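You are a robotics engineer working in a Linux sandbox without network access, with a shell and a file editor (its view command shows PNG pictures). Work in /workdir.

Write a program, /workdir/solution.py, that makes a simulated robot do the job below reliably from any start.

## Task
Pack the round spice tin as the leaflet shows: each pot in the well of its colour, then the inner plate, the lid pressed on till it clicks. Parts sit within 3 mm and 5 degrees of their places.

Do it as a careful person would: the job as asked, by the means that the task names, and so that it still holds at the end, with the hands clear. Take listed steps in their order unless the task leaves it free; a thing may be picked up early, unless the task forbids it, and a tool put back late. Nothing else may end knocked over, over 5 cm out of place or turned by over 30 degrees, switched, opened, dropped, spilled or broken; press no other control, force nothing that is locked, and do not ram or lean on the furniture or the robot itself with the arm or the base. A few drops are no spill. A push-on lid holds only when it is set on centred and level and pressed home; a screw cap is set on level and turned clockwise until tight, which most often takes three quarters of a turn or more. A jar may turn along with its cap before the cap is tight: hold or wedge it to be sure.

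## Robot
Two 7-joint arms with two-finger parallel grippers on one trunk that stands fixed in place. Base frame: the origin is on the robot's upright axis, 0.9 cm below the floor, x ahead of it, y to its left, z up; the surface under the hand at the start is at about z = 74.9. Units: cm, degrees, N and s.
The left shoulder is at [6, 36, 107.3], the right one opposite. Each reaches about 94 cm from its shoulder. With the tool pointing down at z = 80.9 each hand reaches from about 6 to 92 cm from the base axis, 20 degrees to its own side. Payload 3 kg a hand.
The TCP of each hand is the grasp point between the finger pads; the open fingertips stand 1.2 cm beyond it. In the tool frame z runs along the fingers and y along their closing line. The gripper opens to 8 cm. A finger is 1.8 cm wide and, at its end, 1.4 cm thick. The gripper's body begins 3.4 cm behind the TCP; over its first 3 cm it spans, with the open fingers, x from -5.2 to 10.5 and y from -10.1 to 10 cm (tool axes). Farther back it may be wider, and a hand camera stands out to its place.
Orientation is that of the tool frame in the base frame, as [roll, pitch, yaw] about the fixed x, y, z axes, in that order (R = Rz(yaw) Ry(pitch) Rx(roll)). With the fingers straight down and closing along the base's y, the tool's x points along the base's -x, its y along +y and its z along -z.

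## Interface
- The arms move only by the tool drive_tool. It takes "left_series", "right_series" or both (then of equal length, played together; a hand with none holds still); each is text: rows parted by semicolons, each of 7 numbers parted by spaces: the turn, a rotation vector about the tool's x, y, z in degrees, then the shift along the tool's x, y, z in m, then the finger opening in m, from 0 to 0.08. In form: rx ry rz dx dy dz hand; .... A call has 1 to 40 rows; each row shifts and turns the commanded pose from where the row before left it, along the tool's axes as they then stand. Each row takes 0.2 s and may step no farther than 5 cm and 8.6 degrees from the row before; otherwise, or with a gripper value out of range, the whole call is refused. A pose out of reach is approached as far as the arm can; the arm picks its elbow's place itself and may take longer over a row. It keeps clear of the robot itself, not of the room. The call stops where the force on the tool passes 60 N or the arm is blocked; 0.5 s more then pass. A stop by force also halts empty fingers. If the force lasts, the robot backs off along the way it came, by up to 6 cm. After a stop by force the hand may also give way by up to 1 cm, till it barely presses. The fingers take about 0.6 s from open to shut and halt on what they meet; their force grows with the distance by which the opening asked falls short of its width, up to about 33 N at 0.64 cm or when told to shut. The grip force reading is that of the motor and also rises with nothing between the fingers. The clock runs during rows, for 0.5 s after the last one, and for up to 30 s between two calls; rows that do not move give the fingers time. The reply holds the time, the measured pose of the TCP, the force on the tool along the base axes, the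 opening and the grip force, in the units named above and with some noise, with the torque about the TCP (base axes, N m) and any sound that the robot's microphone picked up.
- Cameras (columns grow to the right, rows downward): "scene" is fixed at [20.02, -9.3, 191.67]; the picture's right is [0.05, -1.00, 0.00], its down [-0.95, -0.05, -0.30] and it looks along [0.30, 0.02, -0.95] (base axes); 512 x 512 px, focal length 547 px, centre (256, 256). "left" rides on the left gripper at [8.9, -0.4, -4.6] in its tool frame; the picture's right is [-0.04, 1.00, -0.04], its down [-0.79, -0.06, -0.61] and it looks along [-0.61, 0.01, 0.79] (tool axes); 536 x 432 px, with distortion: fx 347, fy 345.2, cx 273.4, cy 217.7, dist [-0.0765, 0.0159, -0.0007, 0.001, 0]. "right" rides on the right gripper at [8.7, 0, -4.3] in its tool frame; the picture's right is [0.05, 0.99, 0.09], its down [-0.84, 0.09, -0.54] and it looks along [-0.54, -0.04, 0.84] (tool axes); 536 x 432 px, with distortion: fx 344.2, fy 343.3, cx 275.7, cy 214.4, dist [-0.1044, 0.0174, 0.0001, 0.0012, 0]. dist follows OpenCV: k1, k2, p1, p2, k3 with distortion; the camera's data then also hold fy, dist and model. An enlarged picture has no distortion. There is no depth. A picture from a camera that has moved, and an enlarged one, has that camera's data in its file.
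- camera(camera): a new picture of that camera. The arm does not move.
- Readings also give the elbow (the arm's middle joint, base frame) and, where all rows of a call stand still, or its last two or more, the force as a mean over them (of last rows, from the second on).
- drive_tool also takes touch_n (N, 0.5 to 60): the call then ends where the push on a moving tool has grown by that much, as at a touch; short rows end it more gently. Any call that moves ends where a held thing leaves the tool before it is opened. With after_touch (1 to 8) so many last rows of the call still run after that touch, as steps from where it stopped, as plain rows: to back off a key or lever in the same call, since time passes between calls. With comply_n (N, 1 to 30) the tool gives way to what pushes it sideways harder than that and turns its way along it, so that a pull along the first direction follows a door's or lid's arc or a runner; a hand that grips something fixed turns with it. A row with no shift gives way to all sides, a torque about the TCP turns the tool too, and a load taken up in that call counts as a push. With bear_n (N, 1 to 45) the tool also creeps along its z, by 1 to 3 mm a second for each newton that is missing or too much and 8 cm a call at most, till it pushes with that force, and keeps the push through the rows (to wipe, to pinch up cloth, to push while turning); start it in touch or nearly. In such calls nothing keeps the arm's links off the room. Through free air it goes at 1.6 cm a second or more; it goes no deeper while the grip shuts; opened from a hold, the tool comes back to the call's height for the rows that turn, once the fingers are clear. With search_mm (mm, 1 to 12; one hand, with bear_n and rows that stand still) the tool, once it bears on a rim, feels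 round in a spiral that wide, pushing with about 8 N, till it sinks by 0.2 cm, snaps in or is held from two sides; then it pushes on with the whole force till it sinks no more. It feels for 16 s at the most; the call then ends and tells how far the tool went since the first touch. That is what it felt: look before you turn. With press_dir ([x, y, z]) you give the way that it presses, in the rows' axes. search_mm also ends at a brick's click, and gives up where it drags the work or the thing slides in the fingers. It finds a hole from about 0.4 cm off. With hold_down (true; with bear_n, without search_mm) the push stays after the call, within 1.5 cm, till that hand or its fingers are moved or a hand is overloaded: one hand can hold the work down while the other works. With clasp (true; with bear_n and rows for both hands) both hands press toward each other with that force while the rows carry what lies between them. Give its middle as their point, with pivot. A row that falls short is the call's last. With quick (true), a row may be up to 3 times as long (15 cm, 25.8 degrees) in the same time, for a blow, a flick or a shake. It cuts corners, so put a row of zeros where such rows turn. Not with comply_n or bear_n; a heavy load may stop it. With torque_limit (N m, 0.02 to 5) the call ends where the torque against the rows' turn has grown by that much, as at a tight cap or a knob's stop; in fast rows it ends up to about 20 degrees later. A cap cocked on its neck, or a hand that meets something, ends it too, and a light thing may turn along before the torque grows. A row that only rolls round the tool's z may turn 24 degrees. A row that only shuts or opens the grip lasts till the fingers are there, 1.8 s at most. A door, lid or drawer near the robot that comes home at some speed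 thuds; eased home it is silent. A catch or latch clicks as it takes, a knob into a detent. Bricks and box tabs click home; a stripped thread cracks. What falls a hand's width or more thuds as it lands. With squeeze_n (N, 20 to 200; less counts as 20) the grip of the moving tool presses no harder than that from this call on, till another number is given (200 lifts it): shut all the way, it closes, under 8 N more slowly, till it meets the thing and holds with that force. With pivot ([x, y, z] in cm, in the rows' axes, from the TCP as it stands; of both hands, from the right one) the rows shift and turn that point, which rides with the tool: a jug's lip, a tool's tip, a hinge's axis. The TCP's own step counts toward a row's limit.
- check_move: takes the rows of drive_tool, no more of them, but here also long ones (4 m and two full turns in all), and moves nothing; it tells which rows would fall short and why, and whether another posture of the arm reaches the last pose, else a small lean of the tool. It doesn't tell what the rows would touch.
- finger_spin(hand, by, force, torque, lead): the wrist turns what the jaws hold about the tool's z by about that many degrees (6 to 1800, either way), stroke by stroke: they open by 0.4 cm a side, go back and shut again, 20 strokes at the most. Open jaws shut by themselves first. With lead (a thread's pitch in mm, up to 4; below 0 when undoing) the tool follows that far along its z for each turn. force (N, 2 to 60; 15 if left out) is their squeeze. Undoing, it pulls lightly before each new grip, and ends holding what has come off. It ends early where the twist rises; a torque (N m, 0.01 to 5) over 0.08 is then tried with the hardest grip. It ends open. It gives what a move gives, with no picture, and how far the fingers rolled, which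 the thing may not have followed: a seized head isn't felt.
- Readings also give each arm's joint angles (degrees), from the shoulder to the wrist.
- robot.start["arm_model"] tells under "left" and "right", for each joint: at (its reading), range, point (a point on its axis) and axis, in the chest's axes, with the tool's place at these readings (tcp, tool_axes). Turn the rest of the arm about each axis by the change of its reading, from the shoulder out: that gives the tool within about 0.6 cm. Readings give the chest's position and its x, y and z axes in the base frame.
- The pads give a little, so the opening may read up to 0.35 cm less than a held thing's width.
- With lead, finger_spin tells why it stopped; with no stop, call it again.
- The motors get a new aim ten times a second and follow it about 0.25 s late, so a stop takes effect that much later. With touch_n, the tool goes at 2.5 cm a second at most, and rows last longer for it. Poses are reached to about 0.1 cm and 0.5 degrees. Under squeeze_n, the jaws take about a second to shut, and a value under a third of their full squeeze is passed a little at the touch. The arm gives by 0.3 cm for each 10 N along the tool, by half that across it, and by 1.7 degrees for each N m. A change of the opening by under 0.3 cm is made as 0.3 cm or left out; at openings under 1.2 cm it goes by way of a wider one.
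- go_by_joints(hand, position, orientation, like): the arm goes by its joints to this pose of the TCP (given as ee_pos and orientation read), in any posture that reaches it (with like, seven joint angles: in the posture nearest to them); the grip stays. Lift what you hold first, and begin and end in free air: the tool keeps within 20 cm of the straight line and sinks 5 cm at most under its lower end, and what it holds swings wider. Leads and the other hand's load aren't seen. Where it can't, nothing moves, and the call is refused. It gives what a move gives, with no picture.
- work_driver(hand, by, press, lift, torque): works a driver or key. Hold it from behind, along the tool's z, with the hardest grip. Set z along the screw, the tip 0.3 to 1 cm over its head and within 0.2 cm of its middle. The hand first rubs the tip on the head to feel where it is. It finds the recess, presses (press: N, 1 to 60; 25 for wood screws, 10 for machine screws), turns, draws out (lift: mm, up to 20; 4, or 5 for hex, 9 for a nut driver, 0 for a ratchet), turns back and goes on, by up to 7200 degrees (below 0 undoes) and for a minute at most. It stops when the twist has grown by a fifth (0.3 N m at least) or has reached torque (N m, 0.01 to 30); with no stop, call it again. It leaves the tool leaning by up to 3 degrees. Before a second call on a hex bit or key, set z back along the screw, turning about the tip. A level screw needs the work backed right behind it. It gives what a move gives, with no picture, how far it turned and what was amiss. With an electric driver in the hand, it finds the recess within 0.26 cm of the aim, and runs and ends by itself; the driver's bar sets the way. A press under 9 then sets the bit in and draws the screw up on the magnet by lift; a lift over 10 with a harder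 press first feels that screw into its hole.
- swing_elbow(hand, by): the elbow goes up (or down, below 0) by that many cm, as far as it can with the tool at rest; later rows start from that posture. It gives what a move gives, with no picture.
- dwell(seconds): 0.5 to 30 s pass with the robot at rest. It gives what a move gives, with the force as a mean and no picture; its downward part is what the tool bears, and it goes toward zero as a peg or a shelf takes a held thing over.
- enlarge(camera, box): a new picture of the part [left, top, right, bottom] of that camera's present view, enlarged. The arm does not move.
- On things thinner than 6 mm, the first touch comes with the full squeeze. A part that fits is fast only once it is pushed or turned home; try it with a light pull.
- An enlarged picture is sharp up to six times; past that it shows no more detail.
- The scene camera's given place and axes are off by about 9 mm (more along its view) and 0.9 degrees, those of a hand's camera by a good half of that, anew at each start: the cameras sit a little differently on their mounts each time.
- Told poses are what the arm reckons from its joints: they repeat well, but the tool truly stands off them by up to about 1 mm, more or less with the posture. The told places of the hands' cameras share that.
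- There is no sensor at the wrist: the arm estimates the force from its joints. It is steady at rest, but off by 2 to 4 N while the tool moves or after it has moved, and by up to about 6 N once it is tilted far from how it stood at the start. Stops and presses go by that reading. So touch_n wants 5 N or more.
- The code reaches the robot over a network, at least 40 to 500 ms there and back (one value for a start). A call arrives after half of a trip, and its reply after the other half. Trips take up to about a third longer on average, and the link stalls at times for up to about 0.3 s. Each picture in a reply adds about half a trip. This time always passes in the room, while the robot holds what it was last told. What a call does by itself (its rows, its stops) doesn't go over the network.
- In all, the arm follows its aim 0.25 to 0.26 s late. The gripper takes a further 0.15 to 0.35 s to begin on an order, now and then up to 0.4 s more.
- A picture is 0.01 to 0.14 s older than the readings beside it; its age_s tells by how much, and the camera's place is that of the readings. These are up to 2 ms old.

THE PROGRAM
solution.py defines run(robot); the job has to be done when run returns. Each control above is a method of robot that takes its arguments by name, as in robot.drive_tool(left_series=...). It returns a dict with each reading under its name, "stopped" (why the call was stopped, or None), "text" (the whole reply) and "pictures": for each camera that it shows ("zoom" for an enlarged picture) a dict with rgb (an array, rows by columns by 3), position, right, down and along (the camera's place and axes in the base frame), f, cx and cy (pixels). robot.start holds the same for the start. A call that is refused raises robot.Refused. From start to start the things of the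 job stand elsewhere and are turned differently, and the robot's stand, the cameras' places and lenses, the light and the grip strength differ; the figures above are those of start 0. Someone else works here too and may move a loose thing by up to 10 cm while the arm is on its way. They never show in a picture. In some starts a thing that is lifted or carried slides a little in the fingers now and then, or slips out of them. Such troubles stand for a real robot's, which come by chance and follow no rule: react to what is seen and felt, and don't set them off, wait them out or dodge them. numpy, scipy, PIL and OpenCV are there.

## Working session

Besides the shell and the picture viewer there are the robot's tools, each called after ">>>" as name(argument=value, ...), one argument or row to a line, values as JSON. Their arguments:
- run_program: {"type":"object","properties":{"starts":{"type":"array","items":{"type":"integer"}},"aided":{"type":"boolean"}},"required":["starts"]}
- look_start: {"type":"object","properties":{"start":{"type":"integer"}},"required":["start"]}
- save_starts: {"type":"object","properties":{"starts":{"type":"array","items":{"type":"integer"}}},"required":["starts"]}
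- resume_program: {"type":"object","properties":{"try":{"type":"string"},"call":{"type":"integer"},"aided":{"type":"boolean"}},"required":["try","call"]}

Start 0 reads:
time: 0.0
left_ee_pos: [62.63, 29.66, 103.67]
left_orientation: [180.0, -0.1, -179.9]
left_force: [0.0, 0.0, 0.0]
left_ft_torque: [0.0, 0.0, 0.0]
left_opening: 8.0
left_grip_force: 0.0
left_joint angles: [4.3, 5.7, 2.2, 116.6, -0.3, 57.8, 6.7]
left_elbow: [17.31, 34.81, 137.9]
right_ee_pos: [63.95, -24.43, 100.79]
right_orientation: [180.0, 0.0, -180.0]
right_force: [0.0, 0.0, 0.0]
right_ft_torque: [0.0, 0.0, 0.0]
right_opening: 8.0
right_grip_force: 0.1
right_joint angles: [6.6, 11.0, 4.9, 114.0, -1.1, 55.1, 12.1]
right_elbow: [19.9, -33.69, 136.8]
chest position: [0.01, -0.0, 107.29]
chest axes: [[1.0, 0.0001, 0.0], [-0.0001, 1.0, 0.0], [0.0, 0.0, 1.0]]
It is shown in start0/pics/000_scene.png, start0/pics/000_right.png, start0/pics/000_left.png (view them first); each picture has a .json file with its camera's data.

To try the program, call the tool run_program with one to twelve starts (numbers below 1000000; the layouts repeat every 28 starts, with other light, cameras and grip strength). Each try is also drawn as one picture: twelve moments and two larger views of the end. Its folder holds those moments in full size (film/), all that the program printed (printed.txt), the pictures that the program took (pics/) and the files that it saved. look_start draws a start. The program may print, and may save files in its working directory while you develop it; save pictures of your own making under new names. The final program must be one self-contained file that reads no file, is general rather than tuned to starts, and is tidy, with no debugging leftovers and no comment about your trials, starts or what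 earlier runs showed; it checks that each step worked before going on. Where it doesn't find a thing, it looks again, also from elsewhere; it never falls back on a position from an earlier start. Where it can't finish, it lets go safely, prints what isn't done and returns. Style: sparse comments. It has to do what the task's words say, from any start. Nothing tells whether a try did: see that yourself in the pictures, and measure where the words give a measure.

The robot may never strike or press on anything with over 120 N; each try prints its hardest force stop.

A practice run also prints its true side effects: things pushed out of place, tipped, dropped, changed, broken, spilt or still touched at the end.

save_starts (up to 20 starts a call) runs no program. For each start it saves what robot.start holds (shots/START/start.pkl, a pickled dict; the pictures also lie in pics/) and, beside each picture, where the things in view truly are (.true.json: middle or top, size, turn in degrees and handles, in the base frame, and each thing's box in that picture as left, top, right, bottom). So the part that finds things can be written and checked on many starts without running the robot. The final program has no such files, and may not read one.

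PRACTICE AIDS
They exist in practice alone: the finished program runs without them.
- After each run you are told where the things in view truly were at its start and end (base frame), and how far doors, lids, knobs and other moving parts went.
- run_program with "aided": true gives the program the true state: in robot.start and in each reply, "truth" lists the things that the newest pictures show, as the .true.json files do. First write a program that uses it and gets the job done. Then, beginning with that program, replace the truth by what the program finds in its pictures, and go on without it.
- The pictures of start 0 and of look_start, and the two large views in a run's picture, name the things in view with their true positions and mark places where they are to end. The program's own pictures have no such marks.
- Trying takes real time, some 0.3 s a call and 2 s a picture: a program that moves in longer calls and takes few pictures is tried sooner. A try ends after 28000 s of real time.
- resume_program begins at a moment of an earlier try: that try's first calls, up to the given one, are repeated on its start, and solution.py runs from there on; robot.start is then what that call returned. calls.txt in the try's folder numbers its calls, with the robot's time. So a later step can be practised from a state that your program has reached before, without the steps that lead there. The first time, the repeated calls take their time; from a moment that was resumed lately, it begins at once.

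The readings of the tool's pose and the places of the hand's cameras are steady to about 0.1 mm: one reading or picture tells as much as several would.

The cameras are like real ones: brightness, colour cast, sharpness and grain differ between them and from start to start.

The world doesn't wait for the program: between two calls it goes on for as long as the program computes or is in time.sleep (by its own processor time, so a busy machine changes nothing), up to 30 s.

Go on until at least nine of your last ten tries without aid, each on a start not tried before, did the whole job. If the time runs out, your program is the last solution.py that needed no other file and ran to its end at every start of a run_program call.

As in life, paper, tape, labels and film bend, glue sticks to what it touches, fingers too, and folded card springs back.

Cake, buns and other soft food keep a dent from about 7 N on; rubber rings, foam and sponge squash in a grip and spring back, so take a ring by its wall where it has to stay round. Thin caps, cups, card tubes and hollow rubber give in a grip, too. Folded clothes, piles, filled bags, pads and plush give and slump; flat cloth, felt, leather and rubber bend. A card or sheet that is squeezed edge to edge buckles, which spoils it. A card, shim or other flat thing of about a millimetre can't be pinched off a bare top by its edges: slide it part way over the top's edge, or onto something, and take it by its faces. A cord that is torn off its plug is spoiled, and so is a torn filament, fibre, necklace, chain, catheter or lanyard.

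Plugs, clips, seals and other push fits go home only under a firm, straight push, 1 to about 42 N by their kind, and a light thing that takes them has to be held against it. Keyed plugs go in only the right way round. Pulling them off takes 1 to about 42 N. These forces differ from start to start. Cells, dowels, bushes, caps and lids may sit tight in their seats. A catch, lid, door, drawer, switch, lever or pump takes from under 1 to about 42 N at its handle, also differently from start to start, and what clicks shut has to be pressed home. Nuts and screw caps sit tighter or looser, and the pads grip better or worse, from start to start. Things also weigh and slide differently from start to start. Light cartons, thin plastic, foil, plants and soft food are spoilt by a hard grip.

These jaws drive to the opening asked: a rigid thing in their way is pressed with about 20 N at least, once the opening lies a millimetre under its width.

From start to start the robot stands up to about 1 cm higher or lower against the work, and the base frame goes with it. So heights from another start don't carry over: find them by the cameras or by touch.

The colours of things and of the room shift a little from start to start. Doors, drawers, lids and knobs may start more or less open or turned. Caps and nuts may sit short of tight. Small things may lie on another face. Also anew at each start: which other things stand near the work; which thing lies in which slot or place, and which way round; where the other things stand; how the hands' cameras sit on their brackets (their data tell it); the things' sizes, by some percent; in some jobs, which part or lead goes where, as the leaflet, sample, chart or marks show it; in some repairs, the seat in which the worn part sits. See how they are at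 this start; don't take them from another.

```bash
cd /workdir; ls -R . | head -50; cat start0/pics/*.json; nproc; python3 -c "import cv2,scipy,numpy;print(cv2.__version__,scipy.__version__,numpy.__version__)"
```

```text
.:
pics
start0

./pics:

./start0:
pics

./start0/pics:
000_left.json
000_left.png
000_right.json
000_right.png
000_scene.json
000_scene.png
{"position": [53.76, 29.07, 108.2], "right": [0.0353, 0.9985, 0.0431], "down": [0.7923, -0.0543, 0.6078], "along": [0.6092, 0.0127, -0.793], "f": 347.0, "cx": 273.4, "cy": 217.7, "fy": 345.2, "dist": [-0.0765, 0.0159, -0.0007, 0.001, 0], "model": "radial", "age_s": 0.028}{"position": [55.1, -24.5, 105.02], "right": [-0.052, 0.9951, -0.0846], "down": [0.8372, 0.0897, 0.5396], "along": [0.5445, -0.0427, -0.8378], "f": 344.2, "cx": 275.7, "cy": 214.4, "fy": 343.3, "dist": [-0.1044, 0.0174, 0.0001, 0.0012, 0], "model": "radial", "age_s": 0.029}{"position": [20.02, -9.3, 191.67], "right": [0.0538, -0.9986, 0.0], "down": [-0.9521, -0.0513, -0.3014], "along": [0.301, 0.0162, -0.9535], "f": 546.9, "cx": 256.0, "cy": 256.0, "age_s": 0.031}2
4.12.0 1.16.1 2.3.5
```

View /workdir/start0/pics/000_scene.png

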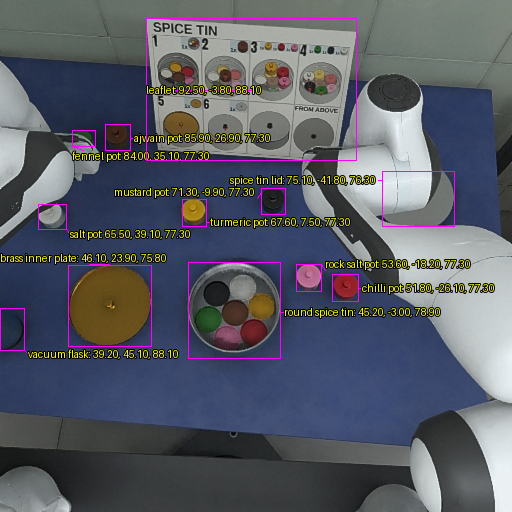

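View /workdir/start0/pics/000_right.png

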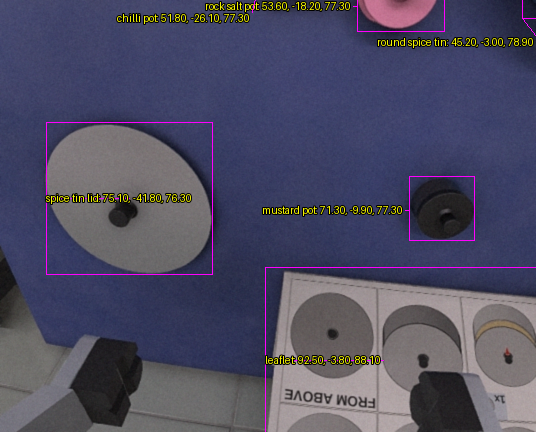

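View /workdir/start0/pics/000_left.png

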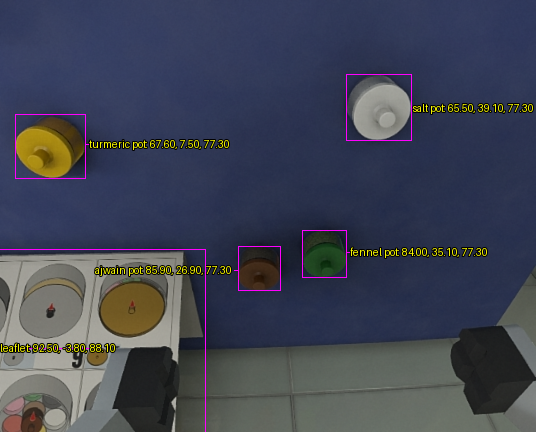

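>>> save_starts(
  starts=[0,1,2,3,4,5,6,7,8,9,10,11,12,13],
)

```text
shots/0: start.pkl, pics/000_scene.true.json, pics/000_right.true.json, pics/000_left.true.json
shots/1: start.pkl, pics/000_scene.true.json, pics/000_right.true.json, pics/000_left.true.json
shots/2: start.pkl, pics/000_scene.true.json, pics/000_right.true.json, pics/000_left.true.json
shots/3: start.pkl, pics/000_scene.true.json, pics/000_right.true.json, pics/000_left.true.json
shots/4: start.pkl, pics/000_scene.true.json, pics/000_right.true.json, pics/000_left.true.json
shots/5: start.pkl, pics/000_scene.true.json, pics/000_right.true.json, pics/000_left.true.json
shots/6: start.pkl, pics/000_scene.true.json, pics/000_right.true.json, pics/000_left.true.json
shots/7: start.pkl, pics/000_scene.true.json, pics/000_right.true.json, pics/000_left.true.json
shots/8: start.pkl, pics/000_scene.true.json, pics/000_right.true.json, pics/000_left.true.json
shots/9: start.pkl, pics/000_scene.true.json, pics/000_right.true.json, pics/000_left.true.json
shots/10: start.pkl, pics/000_scene.true.json, pics/000_right.true.json, pics/000_left.true.json
shots/11: start.pkl, pics/000_scene.true.json, pics/000_right.true.json, pics/000_left.true.json
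shots/12: start.pkl, pics/000_scene.true.json, pics/000_right.true.json, pics/000_left.true.json
shots/13: start.pkl, pics/000_scene.true.json, pics/000_right.true.json, pics/000_left.true.json
```

>>> save_starts(
  starts=[14,15,16,17,18,19,20,21,22,23,24,25,26,27],
)

```text
shots/14: start.pkl, pics/000_scene.true.json, pics/000_right.true.json, pics/000_left.true.json
shots/15: start.pkl, pics/000_scene.true.json, pics/000_right.true.json, pics/000_left.true.json
shots/16: start.pkl, pics/000_scene.true.json, pics/000_right.true.json, pics/000_left.true.json
shots/17: start.pkl, pics/000_scene.true.json, pics/000_right.true.json, pics/000_left.true.json
shots/18: start.pkl, pics/000_scene.true.json, pics/000_right.true.json, pics/000_left.true.json
shots/19: start.pkl, pics/000_scene.true.json, pics/000_right.true.json, pics/000_left.true.json
shots/20: start.pkl, pics/000_scene.true.json, pics/000_right.true.json, pics/000_left.true.json
shots/21: start.pkl, pics/000_scene.true.json, pics/000_right.true.json, pics/000_left.true.json
shots/22: start.pkl, pics/000_scene.true.json, pics/000_right.true.json, pics/000_left.true.json
shots/23: start.pkl, pics/000_scene.true.json, pics/000_right.true.json, pics/000_left.true.json
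shots/24: start.pkl, pics/000_scene.true.json, pics/000_right.true.json, pics/000_left.true.json
shots/25: start.pkl, pics/000_scene.true.json, pics/000_right.true.json, pics/000_left.true.json
shots/26: start.pkl, pics/000_scene.true.json, pics/000_right.true.json, pics/000_left.true.json
shots/27: start.pkl, pics/000_scene.true.json, pics/000_right.true.json, pics/000_left.true.json
```

```bash
cd /workdir; ls shots/0 shots/0/pics; cat shots/0/pics/000_scene.true.json; python3 -c "
import pickle
d=pickle.load(open('shots/0/start.pkl','rb'))
for k,v in d.items():
    if k!='pictures': print(k,repr(v))
for k,v in d['pictures'].items(): print(k,{a:(b if a!='rgb' else b.shape) for a,b in v.items()})
"
```

```text
shots/0:
pics
start.pkl

shots/0/pics:
000_left.json
000_left.png
000_left.true.json
000_right.json
000_right.png
000_right.true.json
000_scene.json
000_scene.png
000_scene.true.json
{"time_s": 0.0, "things": [{"name": "round spice tin", "centre": [45.2, -3.0, 78.9], "size": [18.5, 18.5, 8.0], "yaw": 166.0, "tilt": 0, "foot_top_z": [74.9, 82.9], "box": [188, 262, 280, 358]}, {"name": "ajwain pot", "centre": [85.9, 26.9, 77.3], "size": [5.2, 5.2, 4.9], "yaw": 169.0, "tilt": 0, "foot_top_z": [74.9, 79.8], "box": [105, 124, 130, 150]}, {"name": "rock salt pot", "centre": [53.6, -18.2, 77.3], "size": [5.2, 5.2, 4.9], "yaw": -69.0, "tilt": 0, "foot_top_z": [74.9, 79.8], "box": [296, 264, 321, 291]}, {"name": "chilli pot", "centre": [51.8, -26.1, 77.3], "size": [5.2, 5.2, 4.9], "yaw": -144.0, "tilt": 0, "foot_top_z": [74.9, 79.8], "box": [332, 274, 358, 301]}, {"name": "turmeric pot", "centre": [67.6, 7.5, 77.3], "size": [5.2, 5.2, 4.9], "yaw": -164.0, "tilt": 0, "foot_top_z": [74.9, 79.8], "box": [182, 199, 206, 226]}, {"name": "salt pot", "centre": [65.5, 39.1, 77.3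], "size": [5.2, 5.2, 4.9], "yaw": 150.0, "tilt": 0, "foot_top_z": [74.9, 79.8], "box": [38, 204, 66, 229]}, {"name": "mustard pot", "centre": [71.3, -9.9, 77.3], "size": [5.2, 5.2, 4.9], "yaw": 161.0, "tilt": 0, "foot_top_z": [74.9, 79.8], "box": [261, 188, 285, 214]}, {"name": "fennel pot", "centre": [84.0, 35.1, 77.3], "size": [5.2, 5.2, 4.9], "yaw": 171.0, "tilt": 0, "foot_top_z": [74.9, 79.8], "box": [72, 130, 95, 146]}, {"name": "brass inner plate", "centre": [46.1, 23.9, 75.8], "size": [17.6, 17.6, 1.9], "yaw": 89.0, "tilt": 0, "foot_top_z": [74.9, 76.8], "box": [68, 265, 151, 346]}, {"name": "spice tin lid", "centre": [75.1, -41.8, 76.3], "size": [18.6, 18.6, 3.0], "yaw": 4.0, "tilt": 0, "foot_top_z": [74.9, 77.8], "box": [382, 171, 454, 226]}, {"name": "vacuum flask", "centre": [39.2, 45.1, 88.1], "size": [7.6, 7.6, 26.5], "yaw": 44.0, "tilt": 0, "foot_top_z": [74.9, 101.4], "box": [0, 308, 24, 350]}, {"name": "leaflet", "centre": [92.5, -3.8, 88.1], "size": [41.8, 19.2, 26.4], "yaw": -92.0, "tilt": 0, "foot_top_z": [74.9, 101.3], "box": [146, 18, 356, 160]}]}stopped None
text 'time: 0.0\nleft_ee_pos: [62.63, 29.66, 103.67]\nleft_orientation: [180.0, -0.1, -179.9]\nleft_force: [0.0, 0.0, 0.0]\nleft_ft_torque: [0.0, 0.0, 0.0]\nleft_opening: 8.0\nleft_grip_force: 0.0\nleft_joint angles: [4.3, 5.7, 2.2, 116.6, -0.3, 57.8, 6.7]\nleft_elbow: [17.31, 34.81, 137.9]\nright_ee_pos: [63.95, -24.43, 100.79]\nright_orientation: [180.0, 0.0, -180.0]\nright_force: [0.0, 0.0, 0.0]\nright_ft_torque: [0.0, 0.0, 0.0]\nright_opening: 8.0\nright_grip_force: 0.1\nright_joint angles: [6.6, 11.0, 4.9, 114.0, -1.1, 55.1, 12.1]\nright_elbow: [19.9, -33.69, 136.8]\nchest position: [0.01, -0.0, 107.29]\nchest axes: [[1.0, 0.0001, 0.0], [-0.0001, 1.0, 0.0], [0.0, 0.0, 1.0]]'
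time 0.0
left_ee_pos [62.63, 29.66, 103.67]
left_orientation [180.0, -0.1, -179.9]
left_force [0.0, 0.0, 0.0]
left_ft_torque [0.0, 0.0, 0.0]
left_opening 8.0
left_grip_force 0.0
left_joint angles [4.3, 5.7, 2.2, 116.6, -0.3, 57.8, 6.7]
left_elbow [17.31, 34.81, 137.9]
right_ee_pos [63.95, -24.43, 100.79]
right_orientation [180.0, 0.0, -180.0]
right_force [0.0, 0.0, 0.0]
right_ft_torque [0.0, 0.0, 0.0]
right_opening 8.0
right_grip_force 0.1
right_joint angles [6.6, 11.0, 4.9, 114.0, -1.1, 55.1, 12.1]
right_elbow [19.9, -33.69, 136.8]
chest position [0.01, -0.0, 107.29]
chest axes [[1.0, 0.0001, 0.0], [-0.0001, 1.0, 0.0], [0.0, 0.0, 1.0]]
arm_model {'left': {'at': [4.29, 5.68, 2.16, 116.6, -0.25, 57.81, 6.71], 'range': [[-164.0, 164.0], [-99.0, 99.0], [-164.0, 164.0], [6.0, 174.0], [-164.0, 164.0], [-33.0, 179.0], [-209.0, 119.0]], 'point': [[6.0, 36.0, 0.0], [6.0, 36.0, 0.0], [9.12, 35.77, 31.44], [17.28, 34.84, 30.63], [53.91, 30.66, 17.1], [53.91, 30.66, 17.1], [62.64, 29.65, 6.38]], 'axis': [[0.0, 0.0, -1.0], [0.0747, 0.9972, 0.0], [-0.0987, 0.0074, -0.9951], [0.1121, 0.9937, -0.0037], [-0.8399, 0.0968, 0.534], [0.1145, 0.9934, 0.0], [0.0014, -0.0002, 1.0]], 'slides': [False, False, False, False, False, False, False], 'tcp': [62.62, 29.65, -3.62], 'tool_axes': [[-1.0, -0.0024, 0.0014], [-0.0024, 1.0, 0.0002], [-0.0014, 0.0002, -1.0]]}, 'right': {'at': [6.64, 10.99, 4.86, 113.98, -1.12, 55.1, 12.07], 'range': [[-164.0, 164.0], [-99.0, 99.0], [-164.0, 164.0], [6.0, 174.0], [-164.0, 164.0], [-33.0, 179.0], [-209.0, 119.0]], 'point': [[6.0, -36.0, 0.0], [6.0, -36.0, 0.0], [11.98, -35.3, 31.02], [19.92, -33.68, 29.45], [55.36, -26.27, 14.23], [55.36, -26.27, 14.23], [63.96, -24.43, 3.53]], 'axis': [[0.0, 0.0, 1.0], [-0.1156, 0.9933, 0.0], [0.1893, 0.022, 0.9817], [-0.1978,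 0.9801, 0.0162], [0.8018, 0.1713, -0.5725], [-0.2088, 0.978, 0.0002], [-0.0004, 0.0001, -1.0]], 'slides': [False, False, False, False, False, False, False], 'tcp': [63.96, -24.43, -6.47], 'tool_axes': [[-1.0, 0.0004, 0.0004], [0.0004, 1.0, 0.0001], [-0.0004, 0.0001, -1.0]]}}
scene {'position': array([ 20.02,  -9.3 , 191.67]), 'right': array([ 0.0538, -0.9986,  0.    ]), 'down': array([-0.9521, -0.0513, -0.3014]), 'along': array([ 0.301 ,  0.0162, -0.9535]), 'f': 546.9, 'cx': 256.0, 'cy': 256.0, 'age_s': 0.031, 'rgb': (512, 512, 3)}
right {'position': array([ 55.1 , -24.5 , 105.02]), 'right': array([-0.052 ,  0.9951, -0.0846]), 'down': array([0.8372, 0.0897, 0.5396]), 'along': array([ 0.5445, -0.0427, -0.8378]), 'f': 344.2, 'cx': 275.7, 'cy': 214.4, 'fy': 343.3, 'dist': array([-1.044e-01,  1.740e-02,  1.000e-04,  1.200e-03,  0.000e+00]), 'model': 'radial', 'age_s': 0.029, 'rgb': (432, 536, 3)}
left {'position': array([ 53.76,  29.07, 108.2 ]), 'right': array([0.0353, 0.9985, 0.0431]), 'down': array([ 0.7923, -0.0543,  0.6078]), 'along': array([ 0.6092,  0.0127, -0.793 ]), 'f': 347.0, 'cx': 273.4, 'cy': 217.7, 'fy': 345.2, 'dist': array([-0.0765,  0.0159, -0.0007,  0.001 ,  0.    ]), 'model': 'radial', 'age_s': 0.028, 'rgb': (432, 536, 3)}
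```

```bash
cd /workdir; mkdir -p tmp; cat > tmp/mont.py <<'E'
import pickle,numpy as np,cv2,json
for k in range(0,28,9):
    ims=[]
    for s in range(k,k+9):
        if s<28:
            im=pickle.load(open(f'shots/{s}/start.pkl','rb'))['pictures']['scene']['rgb'][:,:,::-1].copy()
            cv2.putText(im,str(s),(5,500),0,1,(0,255,255),2)
        else: im=np.zeros((512,512,3),np.uint8)
        ims.append(im)
    cv2.imwrite(f'tmp/m{k}.png',np.vstack([np.hstack(ims[i:i+3]) for i in (0,3,6)]))
for s in range(28):
    T={}
    for c in ('scene','left','right'):
        for t in json.load(open(f'shots/{s}/pics/000_{c}.true.json'))['things']: T[t['name']]=t
    d=pickle.load(open(f'shots/{s}/start.pkl','rb'))
    print(s,'L',d['left_ee_pos'],'R',d['right_ee_pos'])
    o=[]
    first=True
    for n,t in T.items():
        if n.endswith(' pot') and abs(t['size'][0]-5)<1.2:
            o.append(f"{n[:-4]}({t['centre'][0]:.0f},{t['centre'][1]:.0f})"+(str(t['size']) if first else '')+(f" TILT{t['tilt']}" if t['tilt'] else ''));first=False
        else: o.append(f"{n}({t['centre'][0]:.0f},{t['centre'][1]:.0f}){t['size']}"+(str(t['foot_top_z']) if n=='round spice tin' else ''))
    print('  ',' '.join(o).replace(', ',','))
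E
python3 tmp/mont.py
```

```text
0 L [62.63, 29.66, 103.67] R [63.95, -24.43, 100.79]
   round spice tin(45,-3)[18.5,18.5,8.0][74.9,82.9] ajwain(86,27)[5.2,5.2,4.9] rock salt(54,-18) chilli(52,-26) turmeric(68,8) salt(66,39) mustard(71,-10) fennel(84,35) brass inner plate(46,24)[17.6,17.6,1.9] spice tin lid(75,-42)[18.6,18.6,3.0] vacuum flask(39,45)[7.6,7.6,26.5] leaflet(92,-4)[41.8,19.2,26.4]
1 L [54.75, 37.05, 110.6] R [55.78, -14.7, 102.57]
   round spice tin(58,17)[20.3,20.3,8.8][74.2,83.1] mustard(78,25)[5.7,5.7,5.4] fennel(77,46) chilli(60,52) turmeric(83,1) ajwain(80,-17) salt(70,-22) rock salt(79,16) brass inner plate(68,-7)[19.3,19.3,2.1] spice tin lid(48,42)[20.4,20.4,3.2] washing-up liquid(37,64)[7.8,5.0,22.5]
2 L [58.82, 16.08, 108.93] R [48.15, -18.92, 109.09]
   round spice tin(63,-17)[20.2,20.2,8.8][73.7,82.5] fennel(60,-66)[5.7,5.7,5.4] salt(78,-20) chilli(45,-61) mustard(76,15) ajwain(94,-39) turmeric(78,7) rock salt(81,-37) brass inner plate(55,10)[19.2,19.2,2.1] spice tin lid(62,-41)[20.3,20.3,3.2] vacuum flask(37,-48)[7.6,7.6,26.5]
3 L [53.57, 2.49, 104.92] R [46.59, -39.13, 103.38]
   round spice tin(56,-2)[18.9,18.9,8.2][73.2,81.5] mustard(70,29)[5.3,5.3,5.0] rock salt(78,-10) chilli(82,-39) salt(58,-40) ajwain(71,22) turmeric(73,-27) fennel(80,29) brass inner plate(58,-26)[17.9,17.9,2.0] spice tin lid(49,29)[19.0,19.0,3.0] steel tumbler(47,-50)[7.6,7.4,9.3] vacuum flask(76,8)[7.6,7.6,26.5]
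4 L [58.06, 29.86, 106.8] R [56.03, -12.57, 100.71]
   round spice tin(56,0)[18.9,18.9,8.2][73.4,81.6] salt(88,-32)[5.3,5.3,5.0] rock salt(55,34) chilli(85,-19) fennel(81,44) ajwain(74,-1) turmeric(70,-42) mustard(85,-1) brass inner plate(75,27)[18.0,18.0,2.0] spice tin lid(68,-25)[19.0,19.0,3.0] kitchen roll(45,47)[11.2,11.2,23.0]
5 L [49.04, 20.61, 103.33] R [62.48, -25.82, 104.93]
   round spice tin(61,1)[20.3,20.3,8.8][73.5,82.3] salt(59,50)[5.7,5.7,5.4] rock salt(77,-6) chilli(77,33) fennel(68,-38) ajwain(77,-34) turmeric(70,14) mustard(47,-40) brass inner plate(50,28)[19.3,19.3,2.1] spice tin lid(60,-22)[20.4,20.4,3.3]
6 L [65.7, 20.45, 104.92] R [56.92, -21.78, 107.32]
   round spice tin(63,3)[19.1,19.1,8.3][73.7,82.0] mustard(49,47)[5.3,5.3,5.1] rock salt(78,13) chilli(88,-25) ajwain(81,33) turmeric(62,55) salt(65,-36) fennel(49,-40) brass inner plate(67,-20)[18.1,18.1,2.0] spice tin lid(56,27)[19.2,19.2,3.1] kitchen roll(73,45)[11.2,11.2,23.0] leaflet(96,5)[39.1,17.9,24.7] pepper mill(83,-42)[5.6,5.6,18.0]
7 L [50.77, 24.39, 107.2] R [64.81, -23.83, 107.02]
   round spice tin(66,2)[20.9,20.9,9.1][74.9,84.0] fennel(93,-22)[5.9,5.9,5.5] ajwain(68,43) chilli(47,42) salt(77,-38) mustard(74,-21) rock salt(68,-37) turmeric(73,23) brass inner plate(54,25)[19.9,19.9,2.2] spice tin lid(58,-19)[21.0,21.0,3.3] oil bottle(34,56)[5.4,5.4,25.1]
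8 L [46.69, 27.75, 104.67] R [55.08, -22.71, 105.17]
   round spice tin(59,-3)[19.9,19.9,8.7][73.4,82.1] rock salt(53,-46)[5.6,5.6,5.3] ajwain(77,-7) chilli(66,-46) turmeric(78,-26) mustard(83,34) fennel(60,35) salt(70,21) brass inner plate(50,22)[18.9,18.9,2.1] spice tin lid(57,-27)[20.0,20.0,3.2] vacuum flask(87,-35)[7.6,7.6,26.5]
9 L [63.17, 19.38, 102.97] R [48.95, -17.74, 106.32]
   round spice tin(70,0)[18.5,18.5,8.1][74.7,82.8] rock salt(49,-47)[5.2,5.2,4.9] fennel(64,-44) chilli(81,22) turmeric(79,36) mustard(92,32) salt(82,-31) ajwain(93,-42) brass inner plate(58,27)[17.6,17.6,1.9] spice tin lid(60,-24)[18.6,18.6,3.0]
10 L [60.6, 30.9, 109.83] R [45.48, -73.01, 99.7]
   round spice tin(72,-12)[19.0,19.0,8.3][74.0,82.3] ajwain(90,-56)[5.3,5.3,5.0] fennel(84,-47) chilli(84,12) mustard(74,16) salt(79,-37) turmeric(82,36) rock salt(63,-62) brass inner plate(60,17)[18.0,18.0,2.0] spice tin lid(64,-38)[19.1,19.1,3.0] water bottle(93,24)[7.8,7.8,26.7]
11 L [56.35, 28.44, 111.04] R [63.31, -22.01, 108.75]
   round spice tin(60,22)[18.7,18.7,8.1][74.5,82.6] fennel(88,35)[5.2,5.2,5.0] salt(81,23) chilli(70,-23) mustard(80,-3) ajwain(60,63) turmeric(79,-22) rock salt(71,-1) brass inner plate(49,-8)[17.7,17.7,2.0] spice tin lid(73,44)[18.8,18.8,3.0] vacuum flask(50,47)[7.6,7.6,26.5] pepper mill(71,-42)[5.6,5.6,18.0]
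12 L [47.86, 21.75, 105.73] R [57.25, -28.7, 100.96]
   round spice tin(68,-19)[19.4,19.4,8.5][73.0,81.5] mustard(85,-32)[5.4,5.4,5.2] rock salt(38,15) chilli(79,14) ajwain(63,24) turmeric(88,-44) salt(84,-19) fennel(89,-63) brass inner plate(59,1)[18.5,18.5,2.0] spice tin lid(61,-48)[19.5,19.5,3.1] oil bottle(39,-56)[5.4,5.4,25.1]
13 L [63.5, 19.11, 109.02] R [53.76, -21.18, 102.29]
   round spice tin(69,14)[21.3,21.3,9.3][73.5,82.7] ajwain(56,56)[6.0,6.0,5.6] fennel(72,-25) chilli(81,35) mustard(85,-19) salt(85,42) turmeric(64,-26) rock salt(77,-6) brass inner plate(42,33)[20.2,20.2,2.2] spice tin lid(59,-7)[21.4,21.4,3.4] kulfi mould(68,40)[4.1,4.1,9.5] leaflet(95,12)[43.0,19.7,27.1]
14 L [58.51, 21.54, 104.02] R [62.44, -29.79, 105.67]
   round spice tin(67,-9)[19.9,19.9,8.7][73.0,81.7] ajwain(48,32)[5.6,5.6,5.3] fennel(61,38) chilli(77,-31) mustard(82,16) salt(81,-18) turmeric(64,-50) rock salt(82,-39) brass inner plate(58,-29)[18.9,18.9,2.1] spice tin lid(63,20)[20.0,20.0,3.2] vacuum flask(81,36)[7.6,7.6,26.5] water bottle(47,-56)[7.8,7.8,26.7]
15 L [62.66, 25.7, 107.63] R [52.67, -14.35, 101.1]
   round spice tin(58,4)[21.1,21.1,9.2][74.9,84.1] mustard(57,50)[5.9,5.9,5.6] rock salt(76,3) chilli(65,-42) salt(86,-18) turmeric(83,29) ajwain(80,14) fennel(92,-42) brass inner plate(61,26)[20.0,20.0,2.2] spice tin lid(61,-23)[21.2,21.2,3.4] oil bottle(43,36)[5.4,5.4,25.1] leaflet(100,18)[42.9,19.7,27.1]
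16 L [51.91, 29.52, 101.98] R [62.0, -21.49, 106.91]
   round spice tin(50,1)[20.2,20.2,8.8][73.1,81.9] mustard(78,32)[5.7,5.7,5.4] rock salt(73,-5) chilli(72,-44) salt(65,28) ajwain(70,41) turmeric(68,12) fennel(80,-28) brass inner plate(54,-26)[19.2,19.2,2.1] spice tin lid(49,25)[20.3,20.3,3.2] vacuum flask(36,49)[7.6,7.6,26.5]
17 L [50.11, 21.89, 108.99] R [59.66, -14.95, 104.69]
   round spice tin(52,-11)[20.4,20.4,8.9][75.0,83.9] rock salt(79,0)[5.7,5.7,5.4] salt(42,28) chilli(63,-55) fennel(70,33) ajwain(73,-13) mustard(79,-34) turmeric(78,20) brass inner plate(58,15)[19.4,19.4,2.1] spice tin lid(49,-37)[20.5,20.5,3.3] steel tumbler(48,43)[7.6,7.4,9.3] leaflet(96,-3)[38.9,17.8,24.6]
18 L [46.53, 30.48, 109.99] R [48.12, -6.25, 102.84]
   round spice tin(74,20)[18.9,18.9,8.2][74.9,83.2] rock salt(76,-9)[5.3,5.3,5.0] fennel(76,1) chilli(88,41) turmeric(67,-23) mustard(70,61) salt(52,13) ajwain(62,62) brass inner plate(59,42)[18.0,18.0,2.0] spice tin lid(55,-8)[19.1,19.1,3.0] kulfi mould(56,-38)[4.7,4.7,9.3]
19 L [54.54, 25.94, 104.23] R [63.16, -25.95, 101.92]
   round spice tin(62,-2)[19.0,19.0,8.3][74.1,82.4] fennel(72,-48)[5.3,5.3,5.0] rock salt(82,-33) chilli(82,24) ajwain(59,48) mustard(80,42) turmeric(73,-12) salt(84,-4) brass inner plate(54,25)[18.1,18.1,2.0] spice tin lid(56,-22)[19.1,19.1,3.0]
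20 L [48.36, 3.78, 101.23] R [42.82, -31.37, 104.69]
   round spice tin(54,-15)[20.3,20.3,8.8][73.6,82.5] rock salt(66,-60)[5.7,5.7,5.4] fennel(88,-52) chilli(75,-47) turmeric(77,10) mustard(78,-19) salt(74,-10) ajwain(78,2) brass inner plate(50,-39)[19.3,19.3,2.1] spice tin lid(56,10)[20.4,20.4,3.3]
21 L [47.47, 29.51, 107.07] R [58.78, -13.88, 108.35]
   round spice tin(55,10)[19.6,19.6,8.5][73.7,82.2] mustard(40,46)[5.5,5.5,5.2] rock salt(74,-21) chilli(76,55) ajwain(93,39) turmeric(74,21) salt(59,-36) fennel(69,-34) brass inner plate(61,38)[18.6,18.6,2.1] spice tin lid(55,-16)[19.7,19.7,3.1] pepper mill(72,-2)[5.6,5.6,18.0] kitchen roll(56,63)[11.2,11.2,23.0]
22 L [53.55, 18.59, 108.98] R [57.75, -20.47, 100.32]
   round spice tin(70,-14)[19.3,19.3,8.4][73.1,81.5] ajwain(85,-8)[5.4,5.4,5.1] rock salt(86,14) chilli(70,-56) turmeric(85,-42) salt(84,-30) mustard(73,35) fennel(61,31) brass inner plate(54,11)[18.3,18.3,2.0] spice tin lid(64,-40)[19.4,19.4,3.1]
23 L [57.43, 29.87, 107.23] R [55.19, -11.58, 109.65]
   round spice tin(55,18)[19.5,19.5,8.5][74.8,83.3] mustard(49,-30)[5.5,5.5,5.2] rock salt(71,14) chilli(75,24) salt(84,42) ajwain(89,-20) turmeric(66,-33) fennel(83,50) brass inner plate(58,-10)[18.5,18.5,2.0] spice tin lid(58,40)[19.6,19.6,3.1] vacuum flask(46,62)[7.6,7.6,26.5] steel tumbler(71,61)[7.6,7.4,9.3]
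24 L [51.85, 25.85, 104.63] R [37.98, -63.18, 101.23]
   round spice tin(69,3)[19.4,19.4,8.4][74.4,82.8] salt(85,-31)[5.4,5.4,5.1] rock salt(81,-41) chilli(91,42) fennel(88,7) ajwain(67,-49) turmeric(82,22) mustard(82,-21) brass inner plate(57,27)[18.4,18.4,2.0] spice tin lid(62,-24)[19.5,19.5,3.1]
25 L [48.27, 4.82, 102.45] R [42.04, -39.53, 102.44]
   round spice tin(55,-14)[19.0,19.0,8.3][73.6,81.9] mustard(74,5)[5.3,5.3,5.0] fennel(61,-53) chilli(84,23) turmeric(47,36) ajwain(77,17) salt(66,-45) rock salt(76,-49) brass inner plate(40,-38)[18.0,18.0,2.0] spice tin lid(50,15)[19.1,19.1,3.0] steel tumbler(23,-56)[7.6,7.4,9.3] kitchen roll(65,32)[11.2,11.2,23.0]
26 L [44.32, 28.77, 108.7] R [55.89, -12.91, 102.25]
   round spice tin(67,15)[19.8,19.8,8.6][74.9,83.6] mustard(55,56)[5.5,5.5,5.2] fennel(76,-22) chilli(77,37) turmeric(57,-36) ajwain(70,-30) salt(76,57) rock salt(85,-16) brass inner plate(56,35)[18.8,18.8,2.1] spice tin lid(56,-15)[19.9,19.9,3.2] oil bottle(41,65)[5.4,5.4,25.1]
27 L [51.57, 29.86, 106.2] R [61.55, -16.62, 101.32]
   round spice tin(70,-9)[19.6,19.6,8.5][73.3,81.8] mustard(47,-12)[5.5,5.5,5.2] salt(92,20) rock salt(67,34) turmeric(67,-29) ajwain(86,44) fennel(79,-34) brass inner plate(53,-50)[18.6,18.6,2.1] spice tin lid(56,21)[19.7,19.7,3.1] leaflet(99,-7)[42.5,19.5,26.9] oil bottle(94,-42)[5.4,5.4,25.1]
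```

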